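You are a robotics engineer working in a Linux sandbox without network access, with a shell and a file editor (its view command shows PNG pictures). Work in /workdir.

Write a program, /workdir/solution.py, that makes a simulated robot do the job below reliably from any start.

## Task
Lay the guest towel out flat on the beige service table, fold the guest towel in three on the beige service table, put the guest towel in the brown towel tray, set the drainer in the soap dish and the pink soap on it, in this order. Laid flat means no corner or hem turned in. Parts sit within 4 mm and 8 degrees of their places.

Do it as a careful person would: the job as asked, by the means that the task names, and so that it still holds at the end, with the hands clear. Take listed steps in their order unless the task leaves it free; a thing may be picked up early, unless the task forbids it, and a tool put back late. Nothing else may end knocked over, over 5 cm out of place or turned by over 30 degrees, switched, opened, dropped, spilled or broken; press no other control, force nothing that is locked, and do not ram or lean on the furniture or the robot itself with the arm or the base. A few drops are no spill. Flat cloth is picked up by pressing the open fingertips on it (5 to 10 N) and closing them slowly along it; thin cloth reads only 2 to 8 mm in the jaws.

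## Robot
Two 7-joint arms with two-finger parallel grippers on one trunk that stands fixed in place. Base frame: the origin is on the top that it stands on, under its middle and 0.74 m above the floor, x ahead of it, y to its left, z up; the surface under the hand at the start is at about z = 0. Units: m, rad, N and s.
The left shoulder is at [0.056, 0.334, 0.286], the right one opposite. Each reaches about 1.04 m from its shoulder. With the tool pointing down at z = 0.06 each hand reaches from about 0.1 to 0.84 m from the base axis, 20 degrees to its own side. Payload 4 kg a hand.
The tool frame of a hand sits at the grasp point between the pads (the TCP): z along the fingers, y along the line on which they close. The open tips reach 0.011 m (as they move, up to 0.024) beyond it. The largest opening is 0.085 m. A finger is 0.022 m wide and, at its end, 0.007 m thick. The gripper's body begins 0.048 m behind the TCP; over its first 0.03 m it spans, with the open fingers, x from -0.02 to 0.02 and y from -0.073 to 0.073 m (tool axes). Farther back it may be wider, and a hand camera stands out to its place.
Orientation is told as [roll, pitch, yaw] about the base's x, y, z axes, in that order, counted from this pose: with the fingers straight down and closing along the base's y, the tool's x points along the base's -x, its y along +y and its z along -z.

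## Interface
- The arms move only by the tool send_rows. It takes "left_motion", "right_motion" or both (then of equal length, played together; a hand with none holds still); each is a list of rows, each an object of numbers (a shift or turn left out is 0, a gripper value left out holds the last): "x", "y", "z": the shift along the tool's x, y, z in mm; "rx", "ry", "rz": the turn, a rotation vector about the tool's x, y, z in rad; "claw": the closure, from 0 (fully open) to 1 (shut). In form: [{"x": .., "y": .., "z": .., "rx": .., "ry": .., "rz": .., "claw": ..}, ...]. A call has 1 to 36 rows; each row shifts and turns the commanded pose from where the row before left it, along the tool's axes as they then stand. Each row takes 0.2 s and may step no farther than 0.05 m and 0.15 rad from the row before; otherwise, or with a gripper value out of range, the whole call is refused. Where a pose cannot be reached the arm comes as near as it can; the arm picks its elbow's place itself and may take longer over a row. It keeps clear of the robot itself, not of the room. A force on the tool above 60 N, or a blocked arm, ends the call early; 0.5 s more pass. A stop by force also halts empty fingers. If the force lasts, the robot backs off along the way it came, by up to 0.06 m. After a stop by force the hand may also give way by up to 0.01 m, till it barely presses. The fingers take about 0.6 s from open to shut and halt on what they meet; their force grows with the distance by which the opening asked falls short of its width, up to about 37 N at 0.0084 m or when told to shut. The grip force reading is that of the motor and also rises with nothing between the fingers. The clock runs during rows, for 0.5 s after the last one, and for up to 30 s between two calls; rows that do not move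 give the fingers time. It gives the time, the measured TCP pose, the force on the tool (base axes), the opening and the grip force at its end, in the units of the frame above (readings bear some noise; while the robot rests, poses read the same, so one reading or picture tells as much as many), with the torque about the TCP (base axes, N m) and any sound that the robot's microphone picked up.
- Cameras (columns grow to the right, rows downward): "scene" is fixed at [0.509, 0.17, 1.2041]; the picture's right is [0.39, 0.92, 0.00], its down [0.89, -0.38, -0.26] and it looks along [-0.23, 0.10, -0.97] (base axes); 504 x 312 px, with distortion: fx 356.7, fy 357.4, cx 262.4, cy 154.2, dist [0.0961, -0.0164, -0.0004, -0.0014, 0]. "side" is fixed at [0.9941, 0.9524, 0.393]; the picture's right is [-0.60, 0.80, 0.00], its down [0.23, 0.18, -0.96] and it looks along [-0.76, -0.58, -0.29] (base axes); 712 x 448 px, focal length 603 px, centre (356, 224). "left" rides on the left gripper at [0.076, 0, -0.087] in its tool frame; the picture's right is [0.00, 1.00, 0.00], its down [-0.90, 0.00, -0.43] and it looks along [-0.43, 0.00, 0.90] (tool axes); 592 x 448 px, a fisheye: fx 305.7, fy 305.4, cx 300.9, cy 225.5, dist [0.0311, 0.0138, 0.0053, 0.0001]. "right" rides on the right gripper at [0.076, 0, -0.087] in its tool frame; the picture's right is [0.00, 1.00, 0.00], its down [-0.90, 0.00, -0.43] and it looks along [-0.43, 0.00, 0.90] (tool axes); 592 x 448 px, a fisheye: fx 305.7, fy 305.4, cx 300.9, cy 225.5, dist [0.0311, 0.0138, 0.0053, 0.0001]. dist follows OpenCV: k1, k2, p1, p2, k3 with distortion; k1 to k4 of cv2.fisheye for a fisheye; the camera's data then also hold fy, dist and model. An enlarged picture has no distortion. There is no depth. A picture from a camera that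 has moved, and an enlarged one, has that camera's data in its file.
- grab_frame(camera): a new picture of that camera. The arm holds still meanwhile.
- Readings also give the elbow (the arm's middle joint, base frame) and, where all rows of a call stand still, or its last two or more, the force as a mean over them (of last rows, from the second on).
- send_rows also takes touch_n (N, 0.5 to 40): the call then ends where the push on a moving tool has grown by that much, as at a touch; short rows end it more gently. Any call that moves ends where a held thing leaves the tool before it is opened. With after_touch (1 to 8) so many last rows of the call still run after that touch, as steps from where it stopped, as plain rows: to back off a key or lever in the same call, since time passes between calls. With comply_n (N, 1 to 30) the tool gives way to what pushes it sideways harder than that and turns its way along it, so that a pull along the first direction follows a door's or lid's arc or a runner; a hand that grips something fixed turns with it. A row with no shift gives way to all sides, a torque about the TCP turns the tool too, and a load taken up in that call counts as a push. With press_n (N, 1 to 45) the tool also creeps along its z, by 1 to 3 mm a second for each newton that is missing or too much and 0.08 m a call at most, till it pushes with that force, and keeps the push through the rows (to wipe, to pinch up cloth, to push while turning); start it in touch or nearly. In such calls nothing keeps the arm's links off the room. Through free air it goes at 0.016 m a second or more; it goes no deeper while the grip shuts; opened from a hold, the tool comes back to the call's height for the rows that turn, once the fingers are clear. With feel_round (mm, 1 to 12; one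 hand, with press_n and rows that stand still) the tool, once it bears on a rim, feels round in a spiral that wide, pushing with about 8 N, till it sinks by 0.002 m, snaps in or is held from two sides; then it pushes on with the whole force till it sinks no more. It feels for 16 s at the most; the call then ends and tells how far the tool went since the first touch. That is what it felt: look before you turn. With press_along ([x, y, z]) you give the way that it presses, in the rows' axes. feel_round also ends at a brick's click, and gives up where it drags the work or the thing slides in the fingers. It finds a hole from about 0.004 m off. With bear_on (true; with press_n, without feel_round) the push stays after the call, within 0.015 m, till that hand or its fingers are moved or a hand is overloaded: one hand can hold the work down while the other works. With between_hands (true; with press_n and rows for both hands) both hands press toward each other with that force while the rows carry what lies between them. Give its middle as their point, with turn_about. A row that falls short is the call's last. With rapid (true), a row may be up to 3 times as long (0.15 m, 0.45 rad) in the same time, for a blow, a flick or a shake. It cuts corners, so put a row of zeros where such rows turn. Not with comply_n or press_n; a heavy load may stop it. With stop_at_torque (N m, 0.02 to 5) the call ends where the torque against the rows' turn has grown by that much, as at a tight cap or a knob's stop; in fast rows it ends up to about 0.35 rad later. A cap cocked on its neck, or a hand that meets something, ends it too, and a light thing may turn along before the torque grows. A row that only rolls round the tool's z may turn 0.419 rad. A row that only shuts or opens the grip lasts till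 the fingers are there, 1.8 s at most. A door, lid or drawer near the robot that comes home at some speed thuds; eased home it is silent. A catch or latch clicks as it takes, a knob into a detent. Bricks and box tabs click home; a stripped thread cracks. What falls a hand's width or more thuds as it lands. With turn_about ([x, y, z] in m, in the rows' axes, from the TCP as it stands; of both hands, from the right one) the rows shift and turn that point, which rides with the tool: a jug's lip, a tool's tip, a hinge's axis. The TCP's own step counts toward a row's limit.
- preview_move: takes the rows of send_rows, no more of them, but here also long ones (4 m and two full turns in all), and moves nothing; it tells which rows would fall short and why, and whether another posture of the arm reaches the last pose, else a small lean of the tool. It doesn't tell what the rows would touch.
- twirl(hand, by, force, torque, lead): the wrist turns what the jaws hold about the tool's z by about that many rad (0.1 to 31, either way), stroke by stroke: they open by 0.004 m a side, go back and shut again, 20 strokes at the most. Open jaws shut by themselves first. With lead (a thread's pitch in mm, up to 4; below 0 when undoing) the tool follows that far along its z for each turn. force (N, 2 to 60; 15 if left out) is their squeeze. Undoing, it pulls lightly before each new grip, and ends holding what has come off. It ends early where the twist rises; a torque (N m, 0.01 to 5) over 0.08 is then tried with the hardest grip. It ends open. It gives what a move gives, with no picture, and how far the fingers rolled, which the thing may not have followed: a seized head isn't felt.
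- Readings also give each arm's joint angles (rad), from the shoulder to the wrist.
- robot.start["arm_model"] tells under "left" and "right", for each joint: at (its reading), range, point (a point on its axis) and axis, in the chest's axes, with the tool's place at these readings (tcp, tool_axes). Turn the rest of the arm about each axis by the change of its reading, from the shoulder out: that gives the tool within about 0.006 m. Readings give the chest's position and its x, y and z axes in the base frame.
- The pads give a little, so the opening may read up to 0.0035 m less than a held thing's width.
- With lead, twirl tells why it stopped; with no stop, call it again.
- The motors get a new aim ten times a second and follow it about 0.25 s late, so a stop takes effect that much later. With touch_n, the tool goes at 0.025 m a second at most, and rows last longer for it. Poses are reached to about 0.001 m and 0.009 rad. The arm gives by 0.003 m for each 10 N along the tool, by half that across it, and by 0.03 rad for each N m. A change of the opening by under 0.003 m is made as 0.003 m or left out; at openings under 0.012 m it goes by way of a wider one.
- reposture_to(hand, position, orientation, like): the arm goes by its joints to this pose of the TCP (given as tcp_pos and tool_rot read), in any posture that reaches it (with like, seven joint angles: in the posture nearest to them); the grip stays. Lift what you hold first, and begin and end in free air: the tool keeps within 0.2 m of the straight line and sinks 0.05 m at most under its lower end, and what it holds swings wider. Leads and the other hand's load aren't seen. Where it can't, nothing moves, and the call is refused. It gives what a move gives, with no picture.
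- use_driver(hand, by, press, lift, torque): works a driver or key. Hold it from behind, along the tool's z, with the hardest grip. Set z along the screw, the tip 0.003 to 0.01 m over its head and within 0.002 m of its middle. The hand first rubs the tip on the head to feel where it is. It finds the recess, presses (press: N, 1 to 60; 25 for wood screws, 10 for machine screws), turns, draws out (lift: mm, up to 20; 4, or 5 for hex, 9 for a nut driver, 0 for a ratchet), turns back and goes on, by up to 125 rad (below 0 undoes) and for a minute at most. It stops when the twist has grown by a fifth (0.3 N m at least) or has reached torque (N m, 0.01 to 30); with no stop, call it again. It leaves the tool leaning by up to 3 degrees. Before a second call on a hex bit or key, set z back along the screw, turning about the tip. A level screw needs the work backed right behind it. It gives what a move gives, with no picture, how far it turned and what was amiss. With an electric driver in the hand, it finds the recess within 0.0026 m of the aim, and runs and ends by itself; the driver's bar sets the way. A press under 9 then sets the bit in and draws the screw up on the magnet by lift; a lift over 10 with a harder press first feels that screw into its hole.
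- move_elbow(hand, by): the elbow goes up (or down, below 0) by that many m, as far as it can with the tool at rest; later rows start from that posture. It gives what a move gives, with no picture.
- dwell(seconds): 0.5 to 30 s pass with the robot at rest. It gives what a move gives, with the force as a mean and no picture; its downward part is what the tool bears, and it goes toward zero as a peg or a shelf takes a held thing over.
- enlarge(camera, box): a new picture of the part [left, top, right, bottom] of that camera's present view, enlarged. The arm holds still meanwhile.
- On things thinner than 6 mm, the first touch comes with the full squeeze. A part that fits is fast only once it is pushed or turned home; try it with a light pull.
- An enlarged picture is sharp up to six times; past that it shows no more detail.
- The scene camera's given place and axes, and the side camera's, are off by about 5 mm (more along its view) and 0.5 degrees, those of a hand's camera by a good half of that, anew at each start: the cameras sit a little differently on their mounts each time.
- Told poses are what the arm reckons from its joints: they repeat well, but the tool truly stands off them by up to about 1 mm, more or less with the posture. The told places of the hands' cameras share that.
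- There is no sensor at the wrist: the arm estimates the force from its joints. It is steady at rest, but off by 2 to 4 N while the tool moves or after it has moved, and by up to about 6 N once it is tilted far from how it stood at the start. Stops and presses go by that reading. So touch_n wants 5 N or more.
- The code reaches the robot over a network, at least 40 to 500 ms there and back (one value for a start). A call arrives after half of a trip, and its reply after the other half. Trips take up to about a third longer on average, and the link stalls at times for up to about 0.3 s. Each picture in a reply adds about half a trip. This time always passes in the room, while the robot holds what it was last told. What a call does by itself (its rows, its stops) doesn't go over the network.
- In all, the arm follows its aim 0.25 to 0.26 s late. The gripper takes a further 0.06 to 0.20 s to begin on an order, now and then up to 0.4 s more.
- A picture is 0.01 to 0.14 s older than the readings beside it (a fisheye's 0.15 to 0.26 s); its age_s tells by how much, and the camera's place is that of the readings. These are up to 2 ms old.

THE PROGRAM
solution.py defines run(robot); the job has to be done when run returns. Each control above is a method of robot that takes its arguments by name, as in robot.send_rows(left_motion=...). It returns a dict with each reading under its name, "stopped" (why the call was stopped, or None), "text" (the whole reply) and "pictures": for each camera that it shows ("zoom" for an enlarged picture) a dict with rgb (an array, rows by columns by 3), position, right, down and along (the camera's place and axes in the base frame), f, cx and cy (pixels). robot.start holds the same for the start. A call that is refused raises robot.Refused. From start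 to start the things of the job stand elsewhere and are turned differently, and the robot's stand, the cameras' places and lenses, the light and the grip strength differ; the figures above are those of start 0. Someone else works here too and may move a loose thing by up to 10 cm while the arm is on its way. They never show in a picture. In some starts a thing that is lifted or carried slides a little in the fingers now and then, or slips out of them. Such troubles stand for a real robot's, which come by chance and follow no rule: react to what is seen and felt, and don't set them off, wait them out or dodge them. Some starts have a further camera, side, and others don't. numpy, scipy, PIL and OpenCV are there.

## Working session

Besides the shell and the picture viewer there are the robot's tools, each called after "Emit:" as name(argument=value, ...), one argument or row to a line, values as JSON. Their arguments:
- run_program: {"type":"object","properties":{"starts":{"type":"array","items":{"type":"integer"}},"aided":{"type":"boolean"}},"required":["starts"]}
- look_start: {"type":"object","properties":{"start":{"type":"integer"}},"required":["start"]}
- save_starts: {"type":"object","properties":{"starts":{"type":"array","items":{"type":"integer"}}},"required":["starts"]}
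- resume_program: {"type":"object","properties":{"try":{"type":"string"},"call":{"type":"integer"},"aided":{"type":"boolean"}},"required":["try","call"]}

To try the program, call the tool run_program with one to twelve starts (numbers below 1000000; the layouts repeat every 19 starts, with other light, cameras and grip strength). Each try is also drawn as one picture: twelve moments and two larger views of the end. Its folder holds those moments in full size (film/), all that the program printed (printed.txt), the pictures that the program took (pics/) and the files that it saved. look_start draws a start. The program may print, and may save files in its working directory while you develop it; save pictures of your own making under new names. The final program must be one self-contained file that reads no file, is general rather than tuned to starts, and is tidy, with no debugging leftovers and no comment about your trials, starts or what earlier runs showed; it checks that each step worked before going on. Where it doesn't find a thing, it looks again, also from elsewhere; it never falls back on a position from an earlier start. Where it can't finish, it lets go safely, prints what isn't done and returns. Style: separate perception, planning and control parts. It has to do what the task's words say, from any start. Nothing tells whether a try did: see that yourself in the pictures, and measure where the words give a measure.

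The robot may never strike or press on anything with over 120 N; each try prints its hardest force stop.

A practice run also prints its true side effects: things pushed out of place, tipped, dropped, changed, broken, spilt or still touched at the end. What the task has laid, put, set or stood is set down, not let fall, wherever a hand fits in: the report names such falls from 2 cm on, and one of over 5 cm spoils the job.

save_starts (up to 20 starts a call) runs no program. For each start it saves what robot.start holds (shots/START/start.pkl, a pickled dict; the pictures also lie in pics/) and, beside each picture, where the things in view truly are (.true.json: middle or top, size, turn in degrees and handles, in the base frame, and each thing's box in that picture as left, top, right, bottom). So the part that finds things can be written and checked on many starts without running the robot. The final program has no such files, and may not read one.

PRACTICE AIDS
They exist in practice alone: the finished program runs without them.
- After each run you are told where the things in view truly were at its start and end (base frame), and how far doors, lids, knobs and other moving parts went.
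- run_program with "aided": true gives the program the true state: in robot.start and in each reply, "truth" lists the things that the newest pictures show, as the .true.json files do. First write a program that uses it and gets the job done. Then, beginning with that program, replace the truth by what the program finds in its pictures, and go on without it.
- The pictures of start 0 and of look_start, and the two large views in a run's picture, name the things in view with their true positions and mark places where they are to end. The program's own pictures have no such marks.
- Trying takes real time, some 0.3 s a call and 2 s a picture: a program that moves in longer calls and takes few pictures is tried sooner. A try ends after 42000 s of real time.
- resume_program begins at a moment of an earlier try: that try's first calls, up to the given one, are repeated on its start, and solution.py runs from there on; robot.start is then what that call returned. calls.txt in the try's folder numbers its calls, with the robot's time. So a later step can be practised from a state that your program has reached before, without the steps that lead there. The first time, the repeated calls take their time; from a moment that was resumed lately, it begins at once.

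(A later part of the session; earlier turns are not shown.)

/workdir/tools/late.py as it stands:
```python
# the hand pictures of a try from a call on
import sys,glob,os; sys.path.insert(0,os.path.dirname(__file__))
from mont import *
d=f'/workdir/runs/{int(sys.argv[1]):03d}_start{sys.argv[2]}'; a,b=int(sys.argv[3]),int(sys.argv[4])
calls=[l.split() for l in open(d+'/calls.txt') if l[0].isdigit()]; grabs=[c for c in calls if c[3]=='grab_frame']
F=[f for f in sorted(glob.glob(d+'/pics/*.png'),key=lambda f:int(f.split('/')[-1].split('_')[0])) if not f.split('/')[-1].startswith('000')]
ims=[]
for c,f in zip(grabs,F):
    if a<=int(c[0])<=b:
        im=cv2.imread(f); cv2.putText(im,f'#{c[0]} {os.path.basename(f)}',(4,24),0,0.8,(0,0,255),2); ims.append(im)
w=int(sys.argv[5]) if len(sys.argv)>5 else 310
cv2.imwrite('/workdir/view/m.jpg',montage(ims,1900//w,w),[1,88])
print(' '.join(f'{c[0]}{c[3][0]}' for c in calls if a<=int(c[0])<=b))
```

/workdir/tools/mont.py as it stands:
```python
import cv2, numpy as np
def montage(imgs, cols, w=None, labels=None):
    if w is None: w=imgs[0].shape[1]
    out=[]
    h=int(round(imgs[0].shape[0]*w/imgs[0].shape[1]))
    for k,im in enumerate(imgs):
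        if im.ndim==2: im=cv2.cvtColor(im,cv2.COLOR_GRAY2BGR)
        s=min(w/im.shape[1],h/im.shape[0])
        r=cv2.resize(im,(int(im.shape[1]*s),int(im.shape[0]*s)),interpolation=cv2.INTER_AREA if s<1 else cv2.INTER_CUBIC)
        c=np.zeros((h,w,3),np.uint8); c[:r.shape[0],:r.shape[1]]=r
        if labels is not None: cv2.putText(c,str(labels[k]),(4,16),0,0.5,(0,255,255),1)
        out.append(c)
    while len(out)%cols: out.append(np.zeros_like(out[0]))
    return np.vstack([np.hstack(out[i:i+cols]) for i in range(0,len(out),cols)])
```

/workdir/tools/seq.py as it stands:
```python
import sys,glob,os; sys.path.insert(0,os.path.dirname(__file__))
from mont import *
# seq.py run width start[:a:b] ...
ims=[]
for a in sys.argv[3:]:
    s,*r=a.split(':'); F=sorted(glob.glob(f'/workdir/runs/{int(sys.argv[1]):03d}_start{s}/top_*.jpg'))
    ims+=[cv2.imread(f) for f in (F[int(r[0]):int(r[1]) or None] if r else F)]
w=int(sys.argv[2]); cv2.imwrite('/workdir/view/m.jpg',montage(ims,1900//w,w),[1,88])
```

View /workdir/runs/036_start1048/film.png

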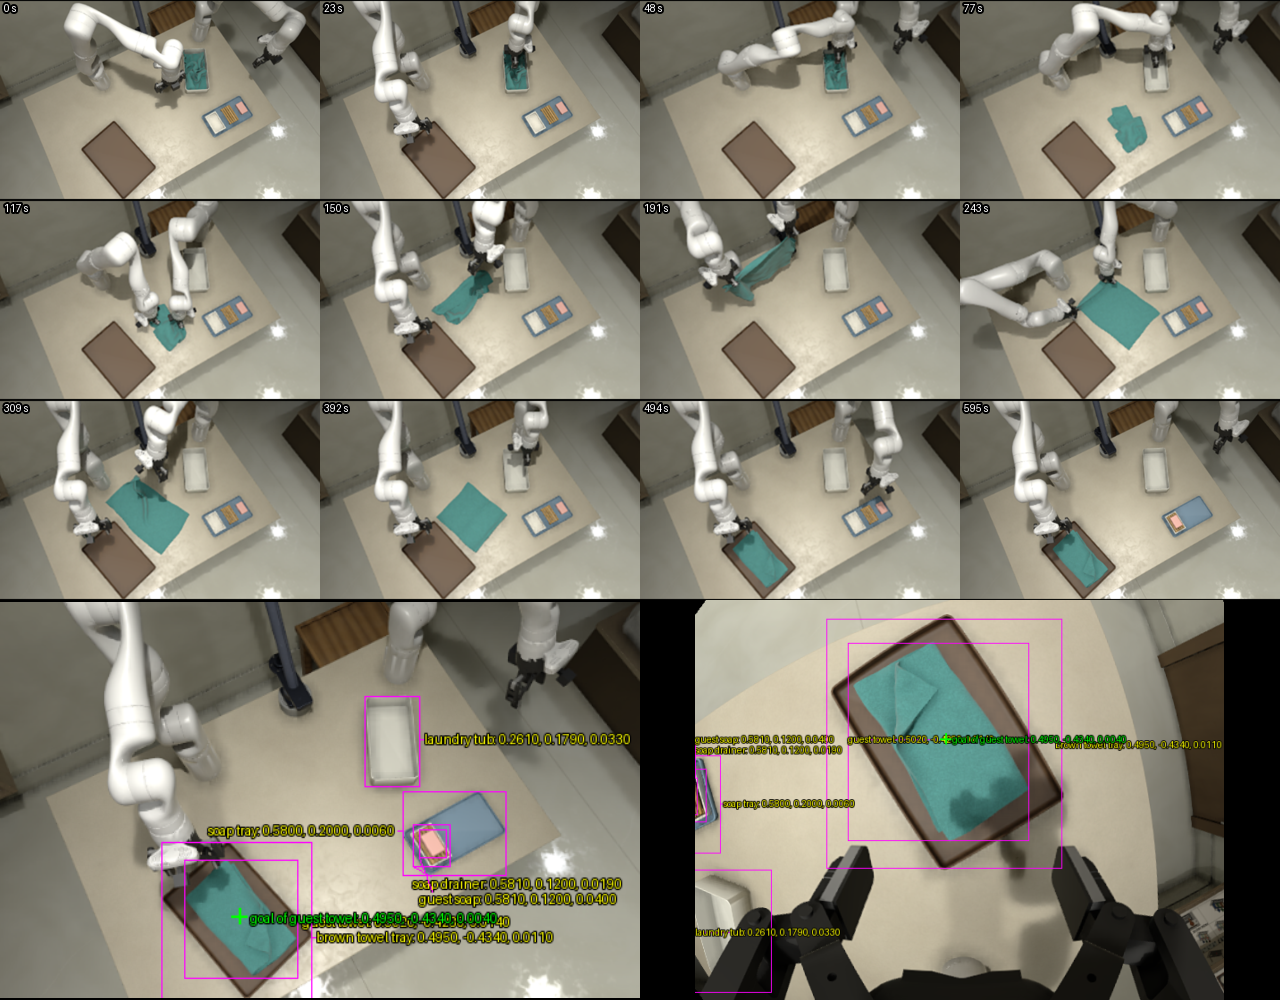

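```bash
cd /workdir; python3 tools/seq.py 036 470 1043:7:11 1044:6:10 1045:13:17 1046:10:14; cp view/m.jpg view/a.jpg; python3 tools/seq.py 036 470 1047:5:9 1048:7:11 1049:6:10 1050:17:21; cp view/m.jpg view/b.jpg; python3 tools/seq.py 036 470 1051:6:10 1052:8:12 1053:5:9 1054:6:10; cp view/m.jpg view/c.jpg
```

```text
(no output)
```

View /workdir/view/a.jpg

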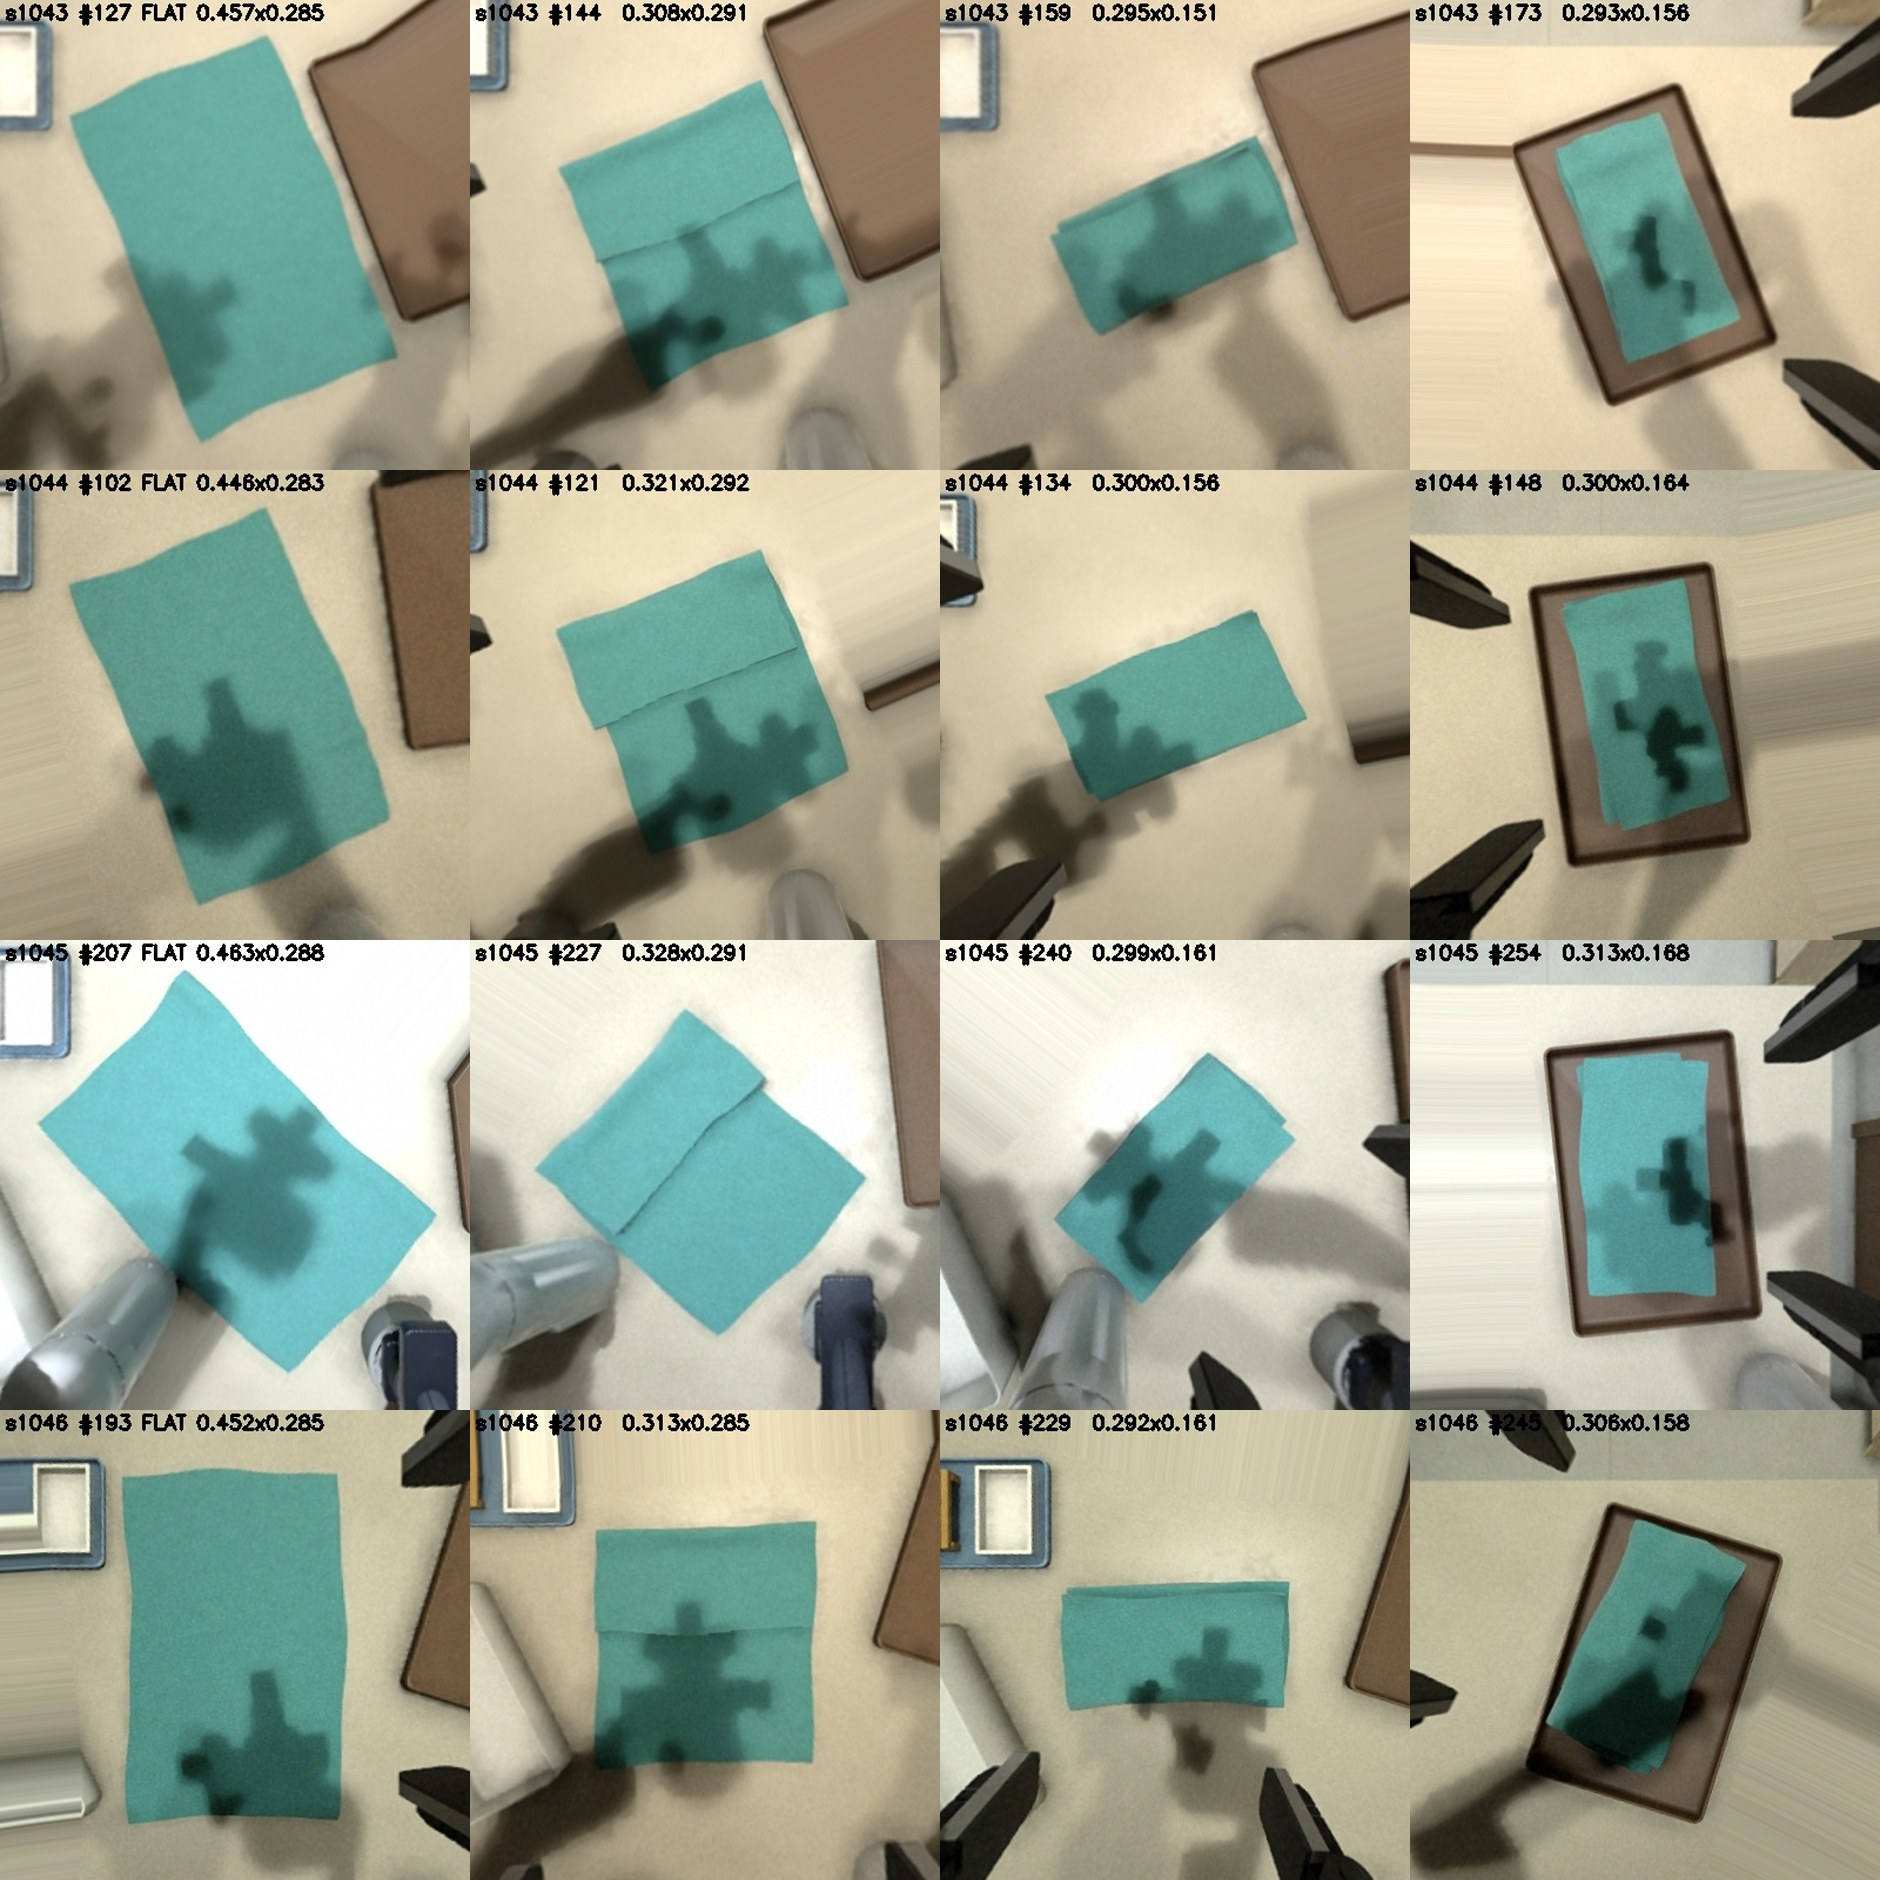

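View /workdir/view/b.jpg

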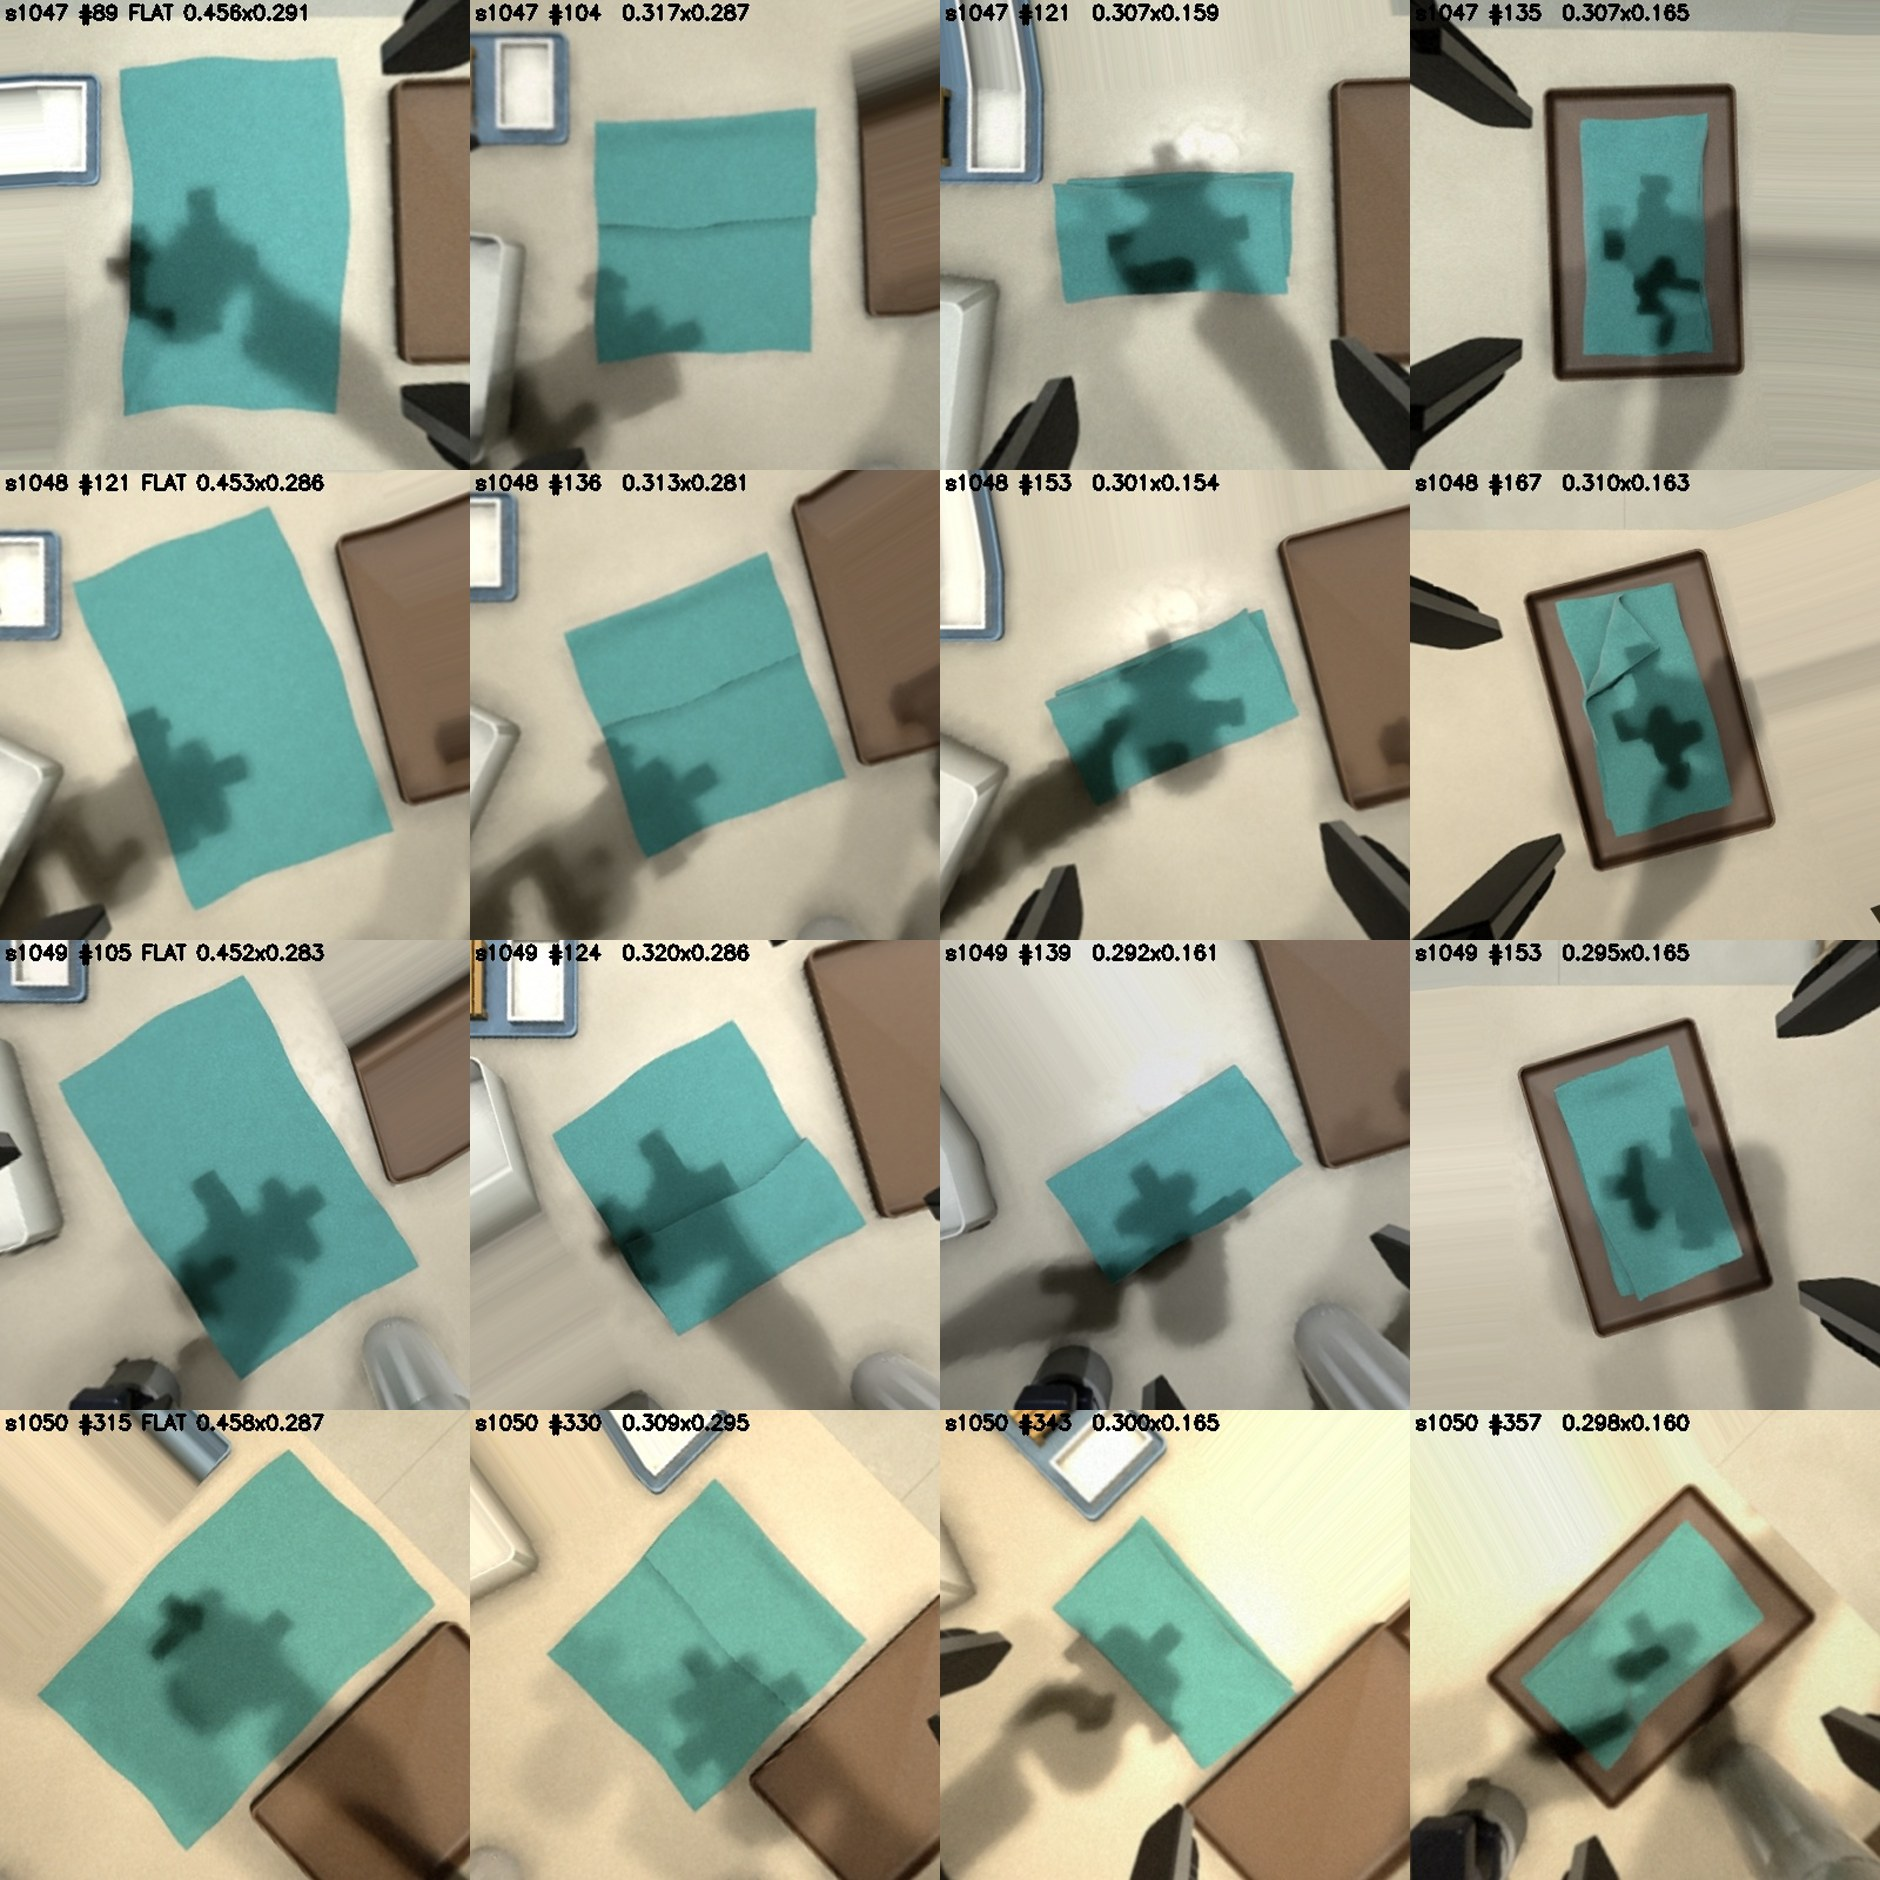

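View /workdir/view/c.jpg

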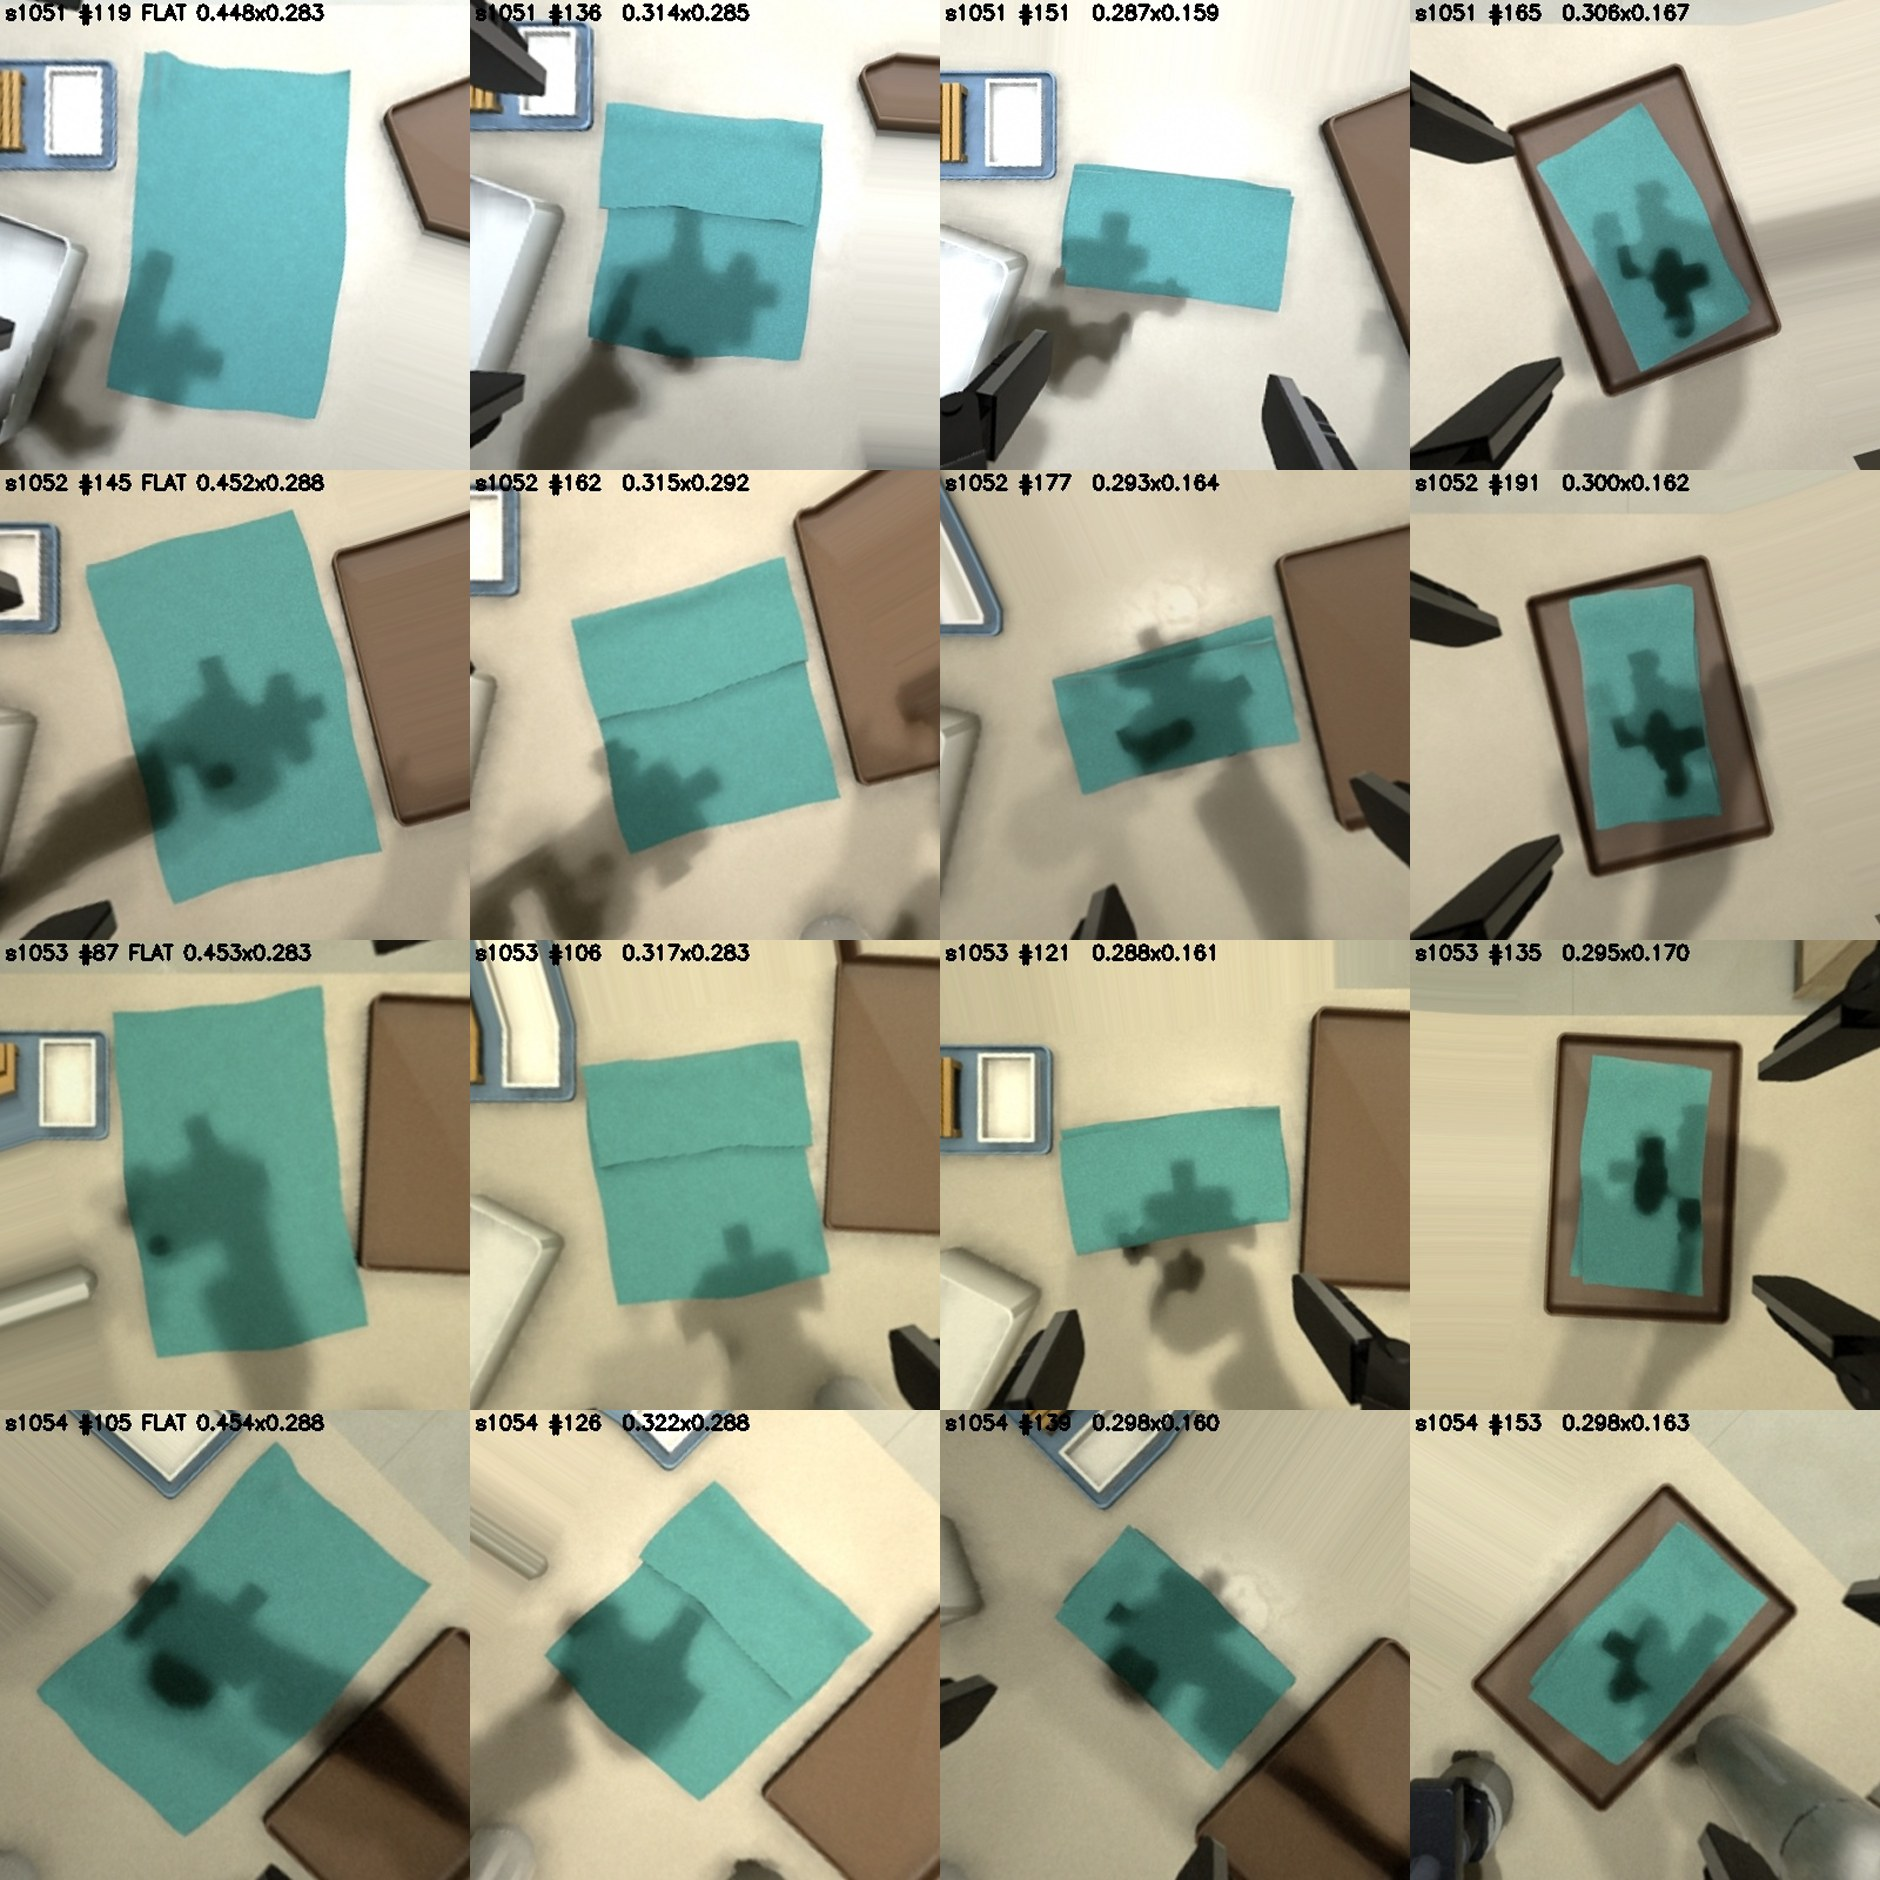

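```bash
cd /workdir; cat src/12_towel.py; grep -n "def parcel_hold" -B3 -A16 src/22_table.py; grep -n "PARCEL" src/*.py; sed -n 52,92p src/24_planner.py
```

```text
# ======================================================================================
# Perception: the towel
# ======================================================================================

CLOTH_THICKNESS, HEAP_IN_TUB, PARCEL_IN_TRAY = 0.005, 0.045, 0.019


def cloth_mask(rgb, zoom):
    """The teal pixels, whatever their brightness, out to where the colour has half faded."""
    red, green, blue = cv2.split(cv2.resize(cv2.GaussianBlur(rgb, (0, 0), 0.7), None, fx=zoom, fy=zoom))
    tint = green - red
    teal = ((blue - green < 0.5 * tint) & (tint > 0.11 * (green + red + 12))).astype(np.uint8)
    teal = cv2.morphologyEx(teal, cv2.MORPH_OPEN, square(5))
    strong = 2 * tint > cv2.dilate(tint, square(13)) + cv2.erode(tint, square(13))
    return cv2.erode(teal, square(5)) | (cv2.dilate(teal, square(7)) & strong)


@dataclass(frozen=True)
class Tip:
    """A pointed place of an outline, with the directions of the two edges that leave it."""
    index: int
    place: np.ndarray
    ahead: np.ndarray
    behind: np.ndarray
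    bluntness: float
    waviness: float

    @property
    def angle(self):
        return math.acos(np.clip(self.ahead @ self.behind, -1, 1))

    @property
    def inward(self):
        return unit(self.ahead + self.behind)

    @property
    def crispness(self):
        """From 0 to 1: how much it looks like a corner that lies flat and alone."""
        flaws = [(self.angle - math.pi / 2) / 0.22, max(self.bluntness - 0.004, 0) / 0.002,
                 max(self.waviness - 0.0008, 0) / 0.0006]
        return math.exp(-np.square(flaws).sum() / 2)


class Outline:
    """The towel's silhouette on a level plane: a point every millimetre, anticlockwise."""

    def __init__(self, points, z, view):
        self.points, self.z, self.view = points, z, view
        self.seen = view.shows(at_height(points, z))
        self.polygon = points.astype(np.float32)
        self.area = cv2.contourArea(self.polygon)
        self.centre = points.mean(0)
        centre, sides, degrees = cv2.minAreaRect(self.polygon)
        self.box = Box(np.array(centre), math.radians(degrees + 90 * (sides[1] > sides[0])), max(sides), min(sides))

    @classmethod
    def find(cls, view, z):
        """The outline of the largest patch of cloth in a view, or None."""
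        zoom = 2
        patches = cv2.findContours(cloth_mask(view.rgb, zoom), cv2.RETR_EXTERNAL, cv2.CHAIN_APPROX_NONE)[0]
        patch = max(patches, key=cv2.contourArea, default=None)
        if patch is None or cv2.contourArea(patch) < 1000:
            return None
        pixels = ndimage.gaussian_filter1d((patch[:, 0] + 0.5) / zoom - 0.5, 2.5, axis=0, mode="wrap")
        points = view.on_plane(pixels, z)
        if cross(points, np.roll(points, -1, 0)).sum() < 0:
            points = points[::-1]
        points = np.vstack([points, points[:1]])
        run = np.r_[0, np.cumsum(norm(np.diff(points, axis=0)))]
        points = np.stack([np.interp(np.arange(0, run[-1], 0.001), run, axis) for axis in points.T], -1)
        return cls(points, z, view) if len(points) > 200 else None

    def depth(self, xy):
        """How far a point lies inside the outline."""
        return cv2.pointPolygonTest(self.polygon, (float(xy[0]), float(xy[1])), True)

    def stretch(self, first, last):
        """The points from one index on to another."""
        return self.points[(first + np.arange((last - first) % len(self.points) + 1)) % len(self.points)]

    def tips(self):
        back, on = self.points - np.roll(self.points, 22, 0), np.roll(self.points, -22, 0) - self.points
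        turn = np.arctan2(cross(back, on), (back * on).sum(-1))
        tips = []
        for i in np.flatnonzero((turn > 0.6) & (turn == ndimage.maximum_filter1d(turn, 41, mode="wrap"))):
            edges = self.stretch(i + 8, i + 42), self.stretch(i - 42, i - 8)[::-1]
            (a, ahead), (b, behind) = lines = [fit_line(edge) for edge in edges]
            place = meeting(a, ahead, b, behind)
            bluntness = norm(self.points - place).min()
            waviness = max(np.abs(cross(way, edge - point)).max() for edge, (point, way) in zip(edges, lines))
            tips.append(Tip(i, place if bluntness < 0.006 else self.points[i], ahead, behind, bluntness, waviness))
        return tips

    def is_flat(self):
        """Whether it is the whole rectangle, with no corner or hem turned in."""
        tips = self.tips()
        if len(tips) < 4 or self.area < 0.955 * TOWEL_LENGTH * TOWEL_WIDTH:
            return False
        corners = [min(tips, key=lambda tip: norm(tip.place - corner)) for corner in self.box.corners()]
        places = np.array([tip.place for tip in corners])
        sides = norm(places - np.roll(places, -1, 0)) / ([TOWEL_LENGTH, TOWEL_WIDTH] * 2)
        crisp = all(abs(tip.angle - math.pi / 2) < 0.28 and tip.bluntness < 0.0065 for tip in corners)
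        return crisp and 0.95 < sides.min() and sides.max() < 1.08

    def rectangle(self, angle):
        """The rectangle that its edges follow, with the length about along an angle."""
        frame = Box(self.box.centre, nearest_turn(self.box.angle, angle, math.pi / 2), 0.0, 0.0)
        low, high = np.percentile(frame.local(self.points), (8, 92), axis=0)
        return Box(frame.world((low + high) / 2), frame.angle, *(high - low))

    def end_corners(self, inward):
        """The two corners, anticlockwise, of the end from which an angle points into the towel."""
        places = np.array([tip.place for tip in self.tips()]).reshape(-1, 2)
        return [min(places[norm(places - corner) < 0.025], key=lambda place: norm(place - corner), default=corner)
                for corner in self.rectangle(inward).corners()[1:3]]

    def flap_length(self, inward, contrast):
        """How far the nearest dark line of a hem lies from the fold; None where none has that contrast."""
        box = self.rectangle(inward)
        along = np.arange(0.03 - box.length / 2, box.length / 2 - 0.02, 0.001)
        across = np.arange(0.012 - box.width / 2, box.width / 2 - 0.012, 0.004)
        grid = at_height(box.world(np.stack(np.meshgrid(along, across), -1)), self.z + CLOTH_THICKNESS)
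        logs = np.log(cv2.GaussianBlur(self.view.rgb[..., 1:].mean(-1), (0, 0), 0.7) + 6)
        lines = ndimage.gaussian_filter(self.view.sample(logs, grid), (1, 2), order=(0, 2))
        lines = np.clip(lines / (np.median(np.abs(lines), 1, keepdims=True) + 1e-9), -3, 6)
        length, searched = None, len(along)
        while searched > 10:
            path, strength = strongest_seam(lines[:, :searched])
            if strength < contrast:
                break
            length, searched = along[min(path)] + box.length / 2, min(path) - 10
        return length

    def shift_to(self, view, near, reach=0.07):
        """The shift that lays the part near a place on what a later view shows, or None if none does."""
        later = Outline.find(view, self.z)
        if later is None or not later.seen.any():
            return None
        if self.depth(near) > 0.035:
            return np.zeros(2) if later.depth(near) > 0.015 else None
        part = self.points[::4][norm(self.points[::4] - near) < reach]
        shifts = (np.indices((31, 31)).reshape(2, -1).T - 15) * 0.0015
        gaps = cKDTree(later.points[later.seen]).query(part + shifts[:, None], distance_upper_bound=0.02)[0]
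        costs = np.minimum(gaps, 0.008).mean(1) + 0.03 * norm(shifts)
        return shifts[costs.argmin()] if costs.min() < 0.005 else None


def strongest_seam(values):
    """The columns of the unbroken path down through the rows with the highest mean, and that mean."""
    totals = [values[0]]
    for row in values[1:]:
        totals.append(row + ndimage.grey_dilation(totals[-1], structure=[-1.0, 0.0, -1.0]))
    path = [totals[-1].argmax()]
    for row in totals[-2::-1]:
        steps = np.abs(np.arange(len(row)) - path[-1])
        path.append(np.where(steps <= 1, row - steps, -np.inf).argmax())
    return path, totals[-1].max() / len(values)


def fit_line(points):
    """A point on the best straight line, and its direction from the first point to the last."""
    middle = points.mean(0)
    direction = np.linalg.svd(points - middle, full_matrices=False)[2][0]
    return middle, direction * math.copysign(1, direction @ (points[-1] - points[0]))


def meeting(a, a_direction, b, b_direction):
    return a + a_direction * cross(b - a, b_direction) / (cross(a_direction, b_direction) or 1e-9)
191-    return Hold(grips, norm(grips[0].spot - grips[1].spot), outline.rectangle(inward).length - GATHERED, neat=True)
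192-
193-
194:def parcel_hold(outline, inward):
195-    """A hold on the folded towel by the middle of one end; the lower, outer finger sweeps up all layers."""
196-    first, second = outline.end_corners(inward)
197-    along = unit(second - first)
198-    grip = Grip((first + second) / 2 + PARCEL_DEPTH * normal(along), bearing(along), 1, PARCEL_GAP, PARCEL_TILT)
199-    return Hold((grip,), 0.0, TOWEL_WIDTH - GATHERED, neat=True, pile=0.035, drag=0.01, drop=0.025)
src/12_towel.py:7:CLOTH_THICKNESS, HEAP_IN_TUB, PARCEL_IN_TRAY = 0.005, 0.045, 0.019
src/22_table.py:54:PARCEL_GAP, PARCEL_DEPTH, PARCEL_TILT = 0.06, 0.025, 0.15
src/22_table.py:198:    grip = Grip((first + second) / 2 + PARCEL_DEPTH * normal(along), bearing(along), 1, PARCEL_GAP, PARCEL_TILT)
src/24_planner.py:331:        return tray.centre + (TOWEL_WIDTH / 2 - PARCEL_DEPTH - 0.01) * heading(angles), angles, np.zeros(2)
src/40_job.py:136:                                       PARCEL_IN_TRAY if self.stowings else CLOTH_THICKNESS)
def turn_across(drags, line, other_way):
    """The turn that sets a line across the drag, the short way round or the other."""
    turn = nearest_turn(drags + math.pi / 2 - line, 0.0)
    return turn - other_way * math.pi * np.where(turn < 0, -1, 1)


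def release_stage(carries, gap=CORNER_GAP, sweep=0.0):
    ends = {hand: altered(path[-1], gap=gap) for hand, path in carries.items()}
    return stage(**{hand: [end, altered(end, sweep), altered(end, sweep, z=HOVER)] for hand, end in ends.items()})


def laying_stages(held, twists, hold, ends, drags, turn, floor=0.0, shares=(0.0, 0.25, 0.5, 0.75, 1.0)):
    """From the held poses: hang the towel up, turn it, pull it taut and drag it out to the ends."""
    way, middle = heading(drags), np.mean([poses[..., XY] for poses in held.values()], 0)
    top = min(max(hold.hang, 0.4 * hold.slack) + hold.pile + 0.03, 0.53)
    starts, hoists, pulls, carries = ends - (hold.hang + hold.drag) * way, {}, {}, {}
    for (hand, now), twist in zip(held.items(), twists):
        arm, yaw = now[..., XY] - middle, now[..., YAW] + turn + twist
        hoists[hand] = [air_pose(hand, middle + share * (starts - middle) + turned(arm, share * turn), top,
                                 now[..., YAW] + share * turn + twist, 0.0) for share in shares]
        out = unit(turned(arm, turn))
        pulls[hand] = [air_pose(hand, starts + out * (SPANS[2] / 2 + 0.005), top, yaw, 0.0)]
        end = ends + out * hold.span / 2
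        carries[hand] = [air_pose(hand, end - ((1 - along) * hold.hang + hold.drag) * way,
                                  floor + up * hold.hang + 0.025, yaw, 0.0) for along, up in LAYING_ARC]
        carries[hand] += [low_pose(hand, end - hold.drag * way, floor + hold.drop + 0.03, yaw, 0.0),
                          low_pose(hand, end, floor + hold.drop, yaw, 0.0)]
    stages = {"hoist": stage(**hoists)}
    if hold.slack:
        stages["pull"] = stage(**pulls)
    return {**stages, "carry": stage(**carries), "release": release_stage(carries)}


def shifted_plan(plan, shifts):
    """The plan with each hand's path shifted, up to where the towel is hoisted."""
    early = itertools.takewhile(lambda name: name != "hoist", plan)
    return {**plan, **{name: {hand: altered(plan[name][hand], shifts[hand]) for hand in shifts} for name in early}}


class Planner:
    """Makes candidate paths and picks the best. A plan maps its stages to each hand's waypoints."""
```

```bash
cd /workdir; python3 tools/late.py 036 1051 117 126 620; cp view/m.jpg view/a.jpg; python3 tools/late.py 036 1048 152 170 620; cp view/m.jpg view/b.jpg
```

```text
117g 118s 119g 120s 121g 122g 123s 124s 125s 126s
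152s 153g 154s 155g 156s 157g 158s 159s 160s 161s 162s 163s 164s 165s 166s 167g 168s 169g 170s
```

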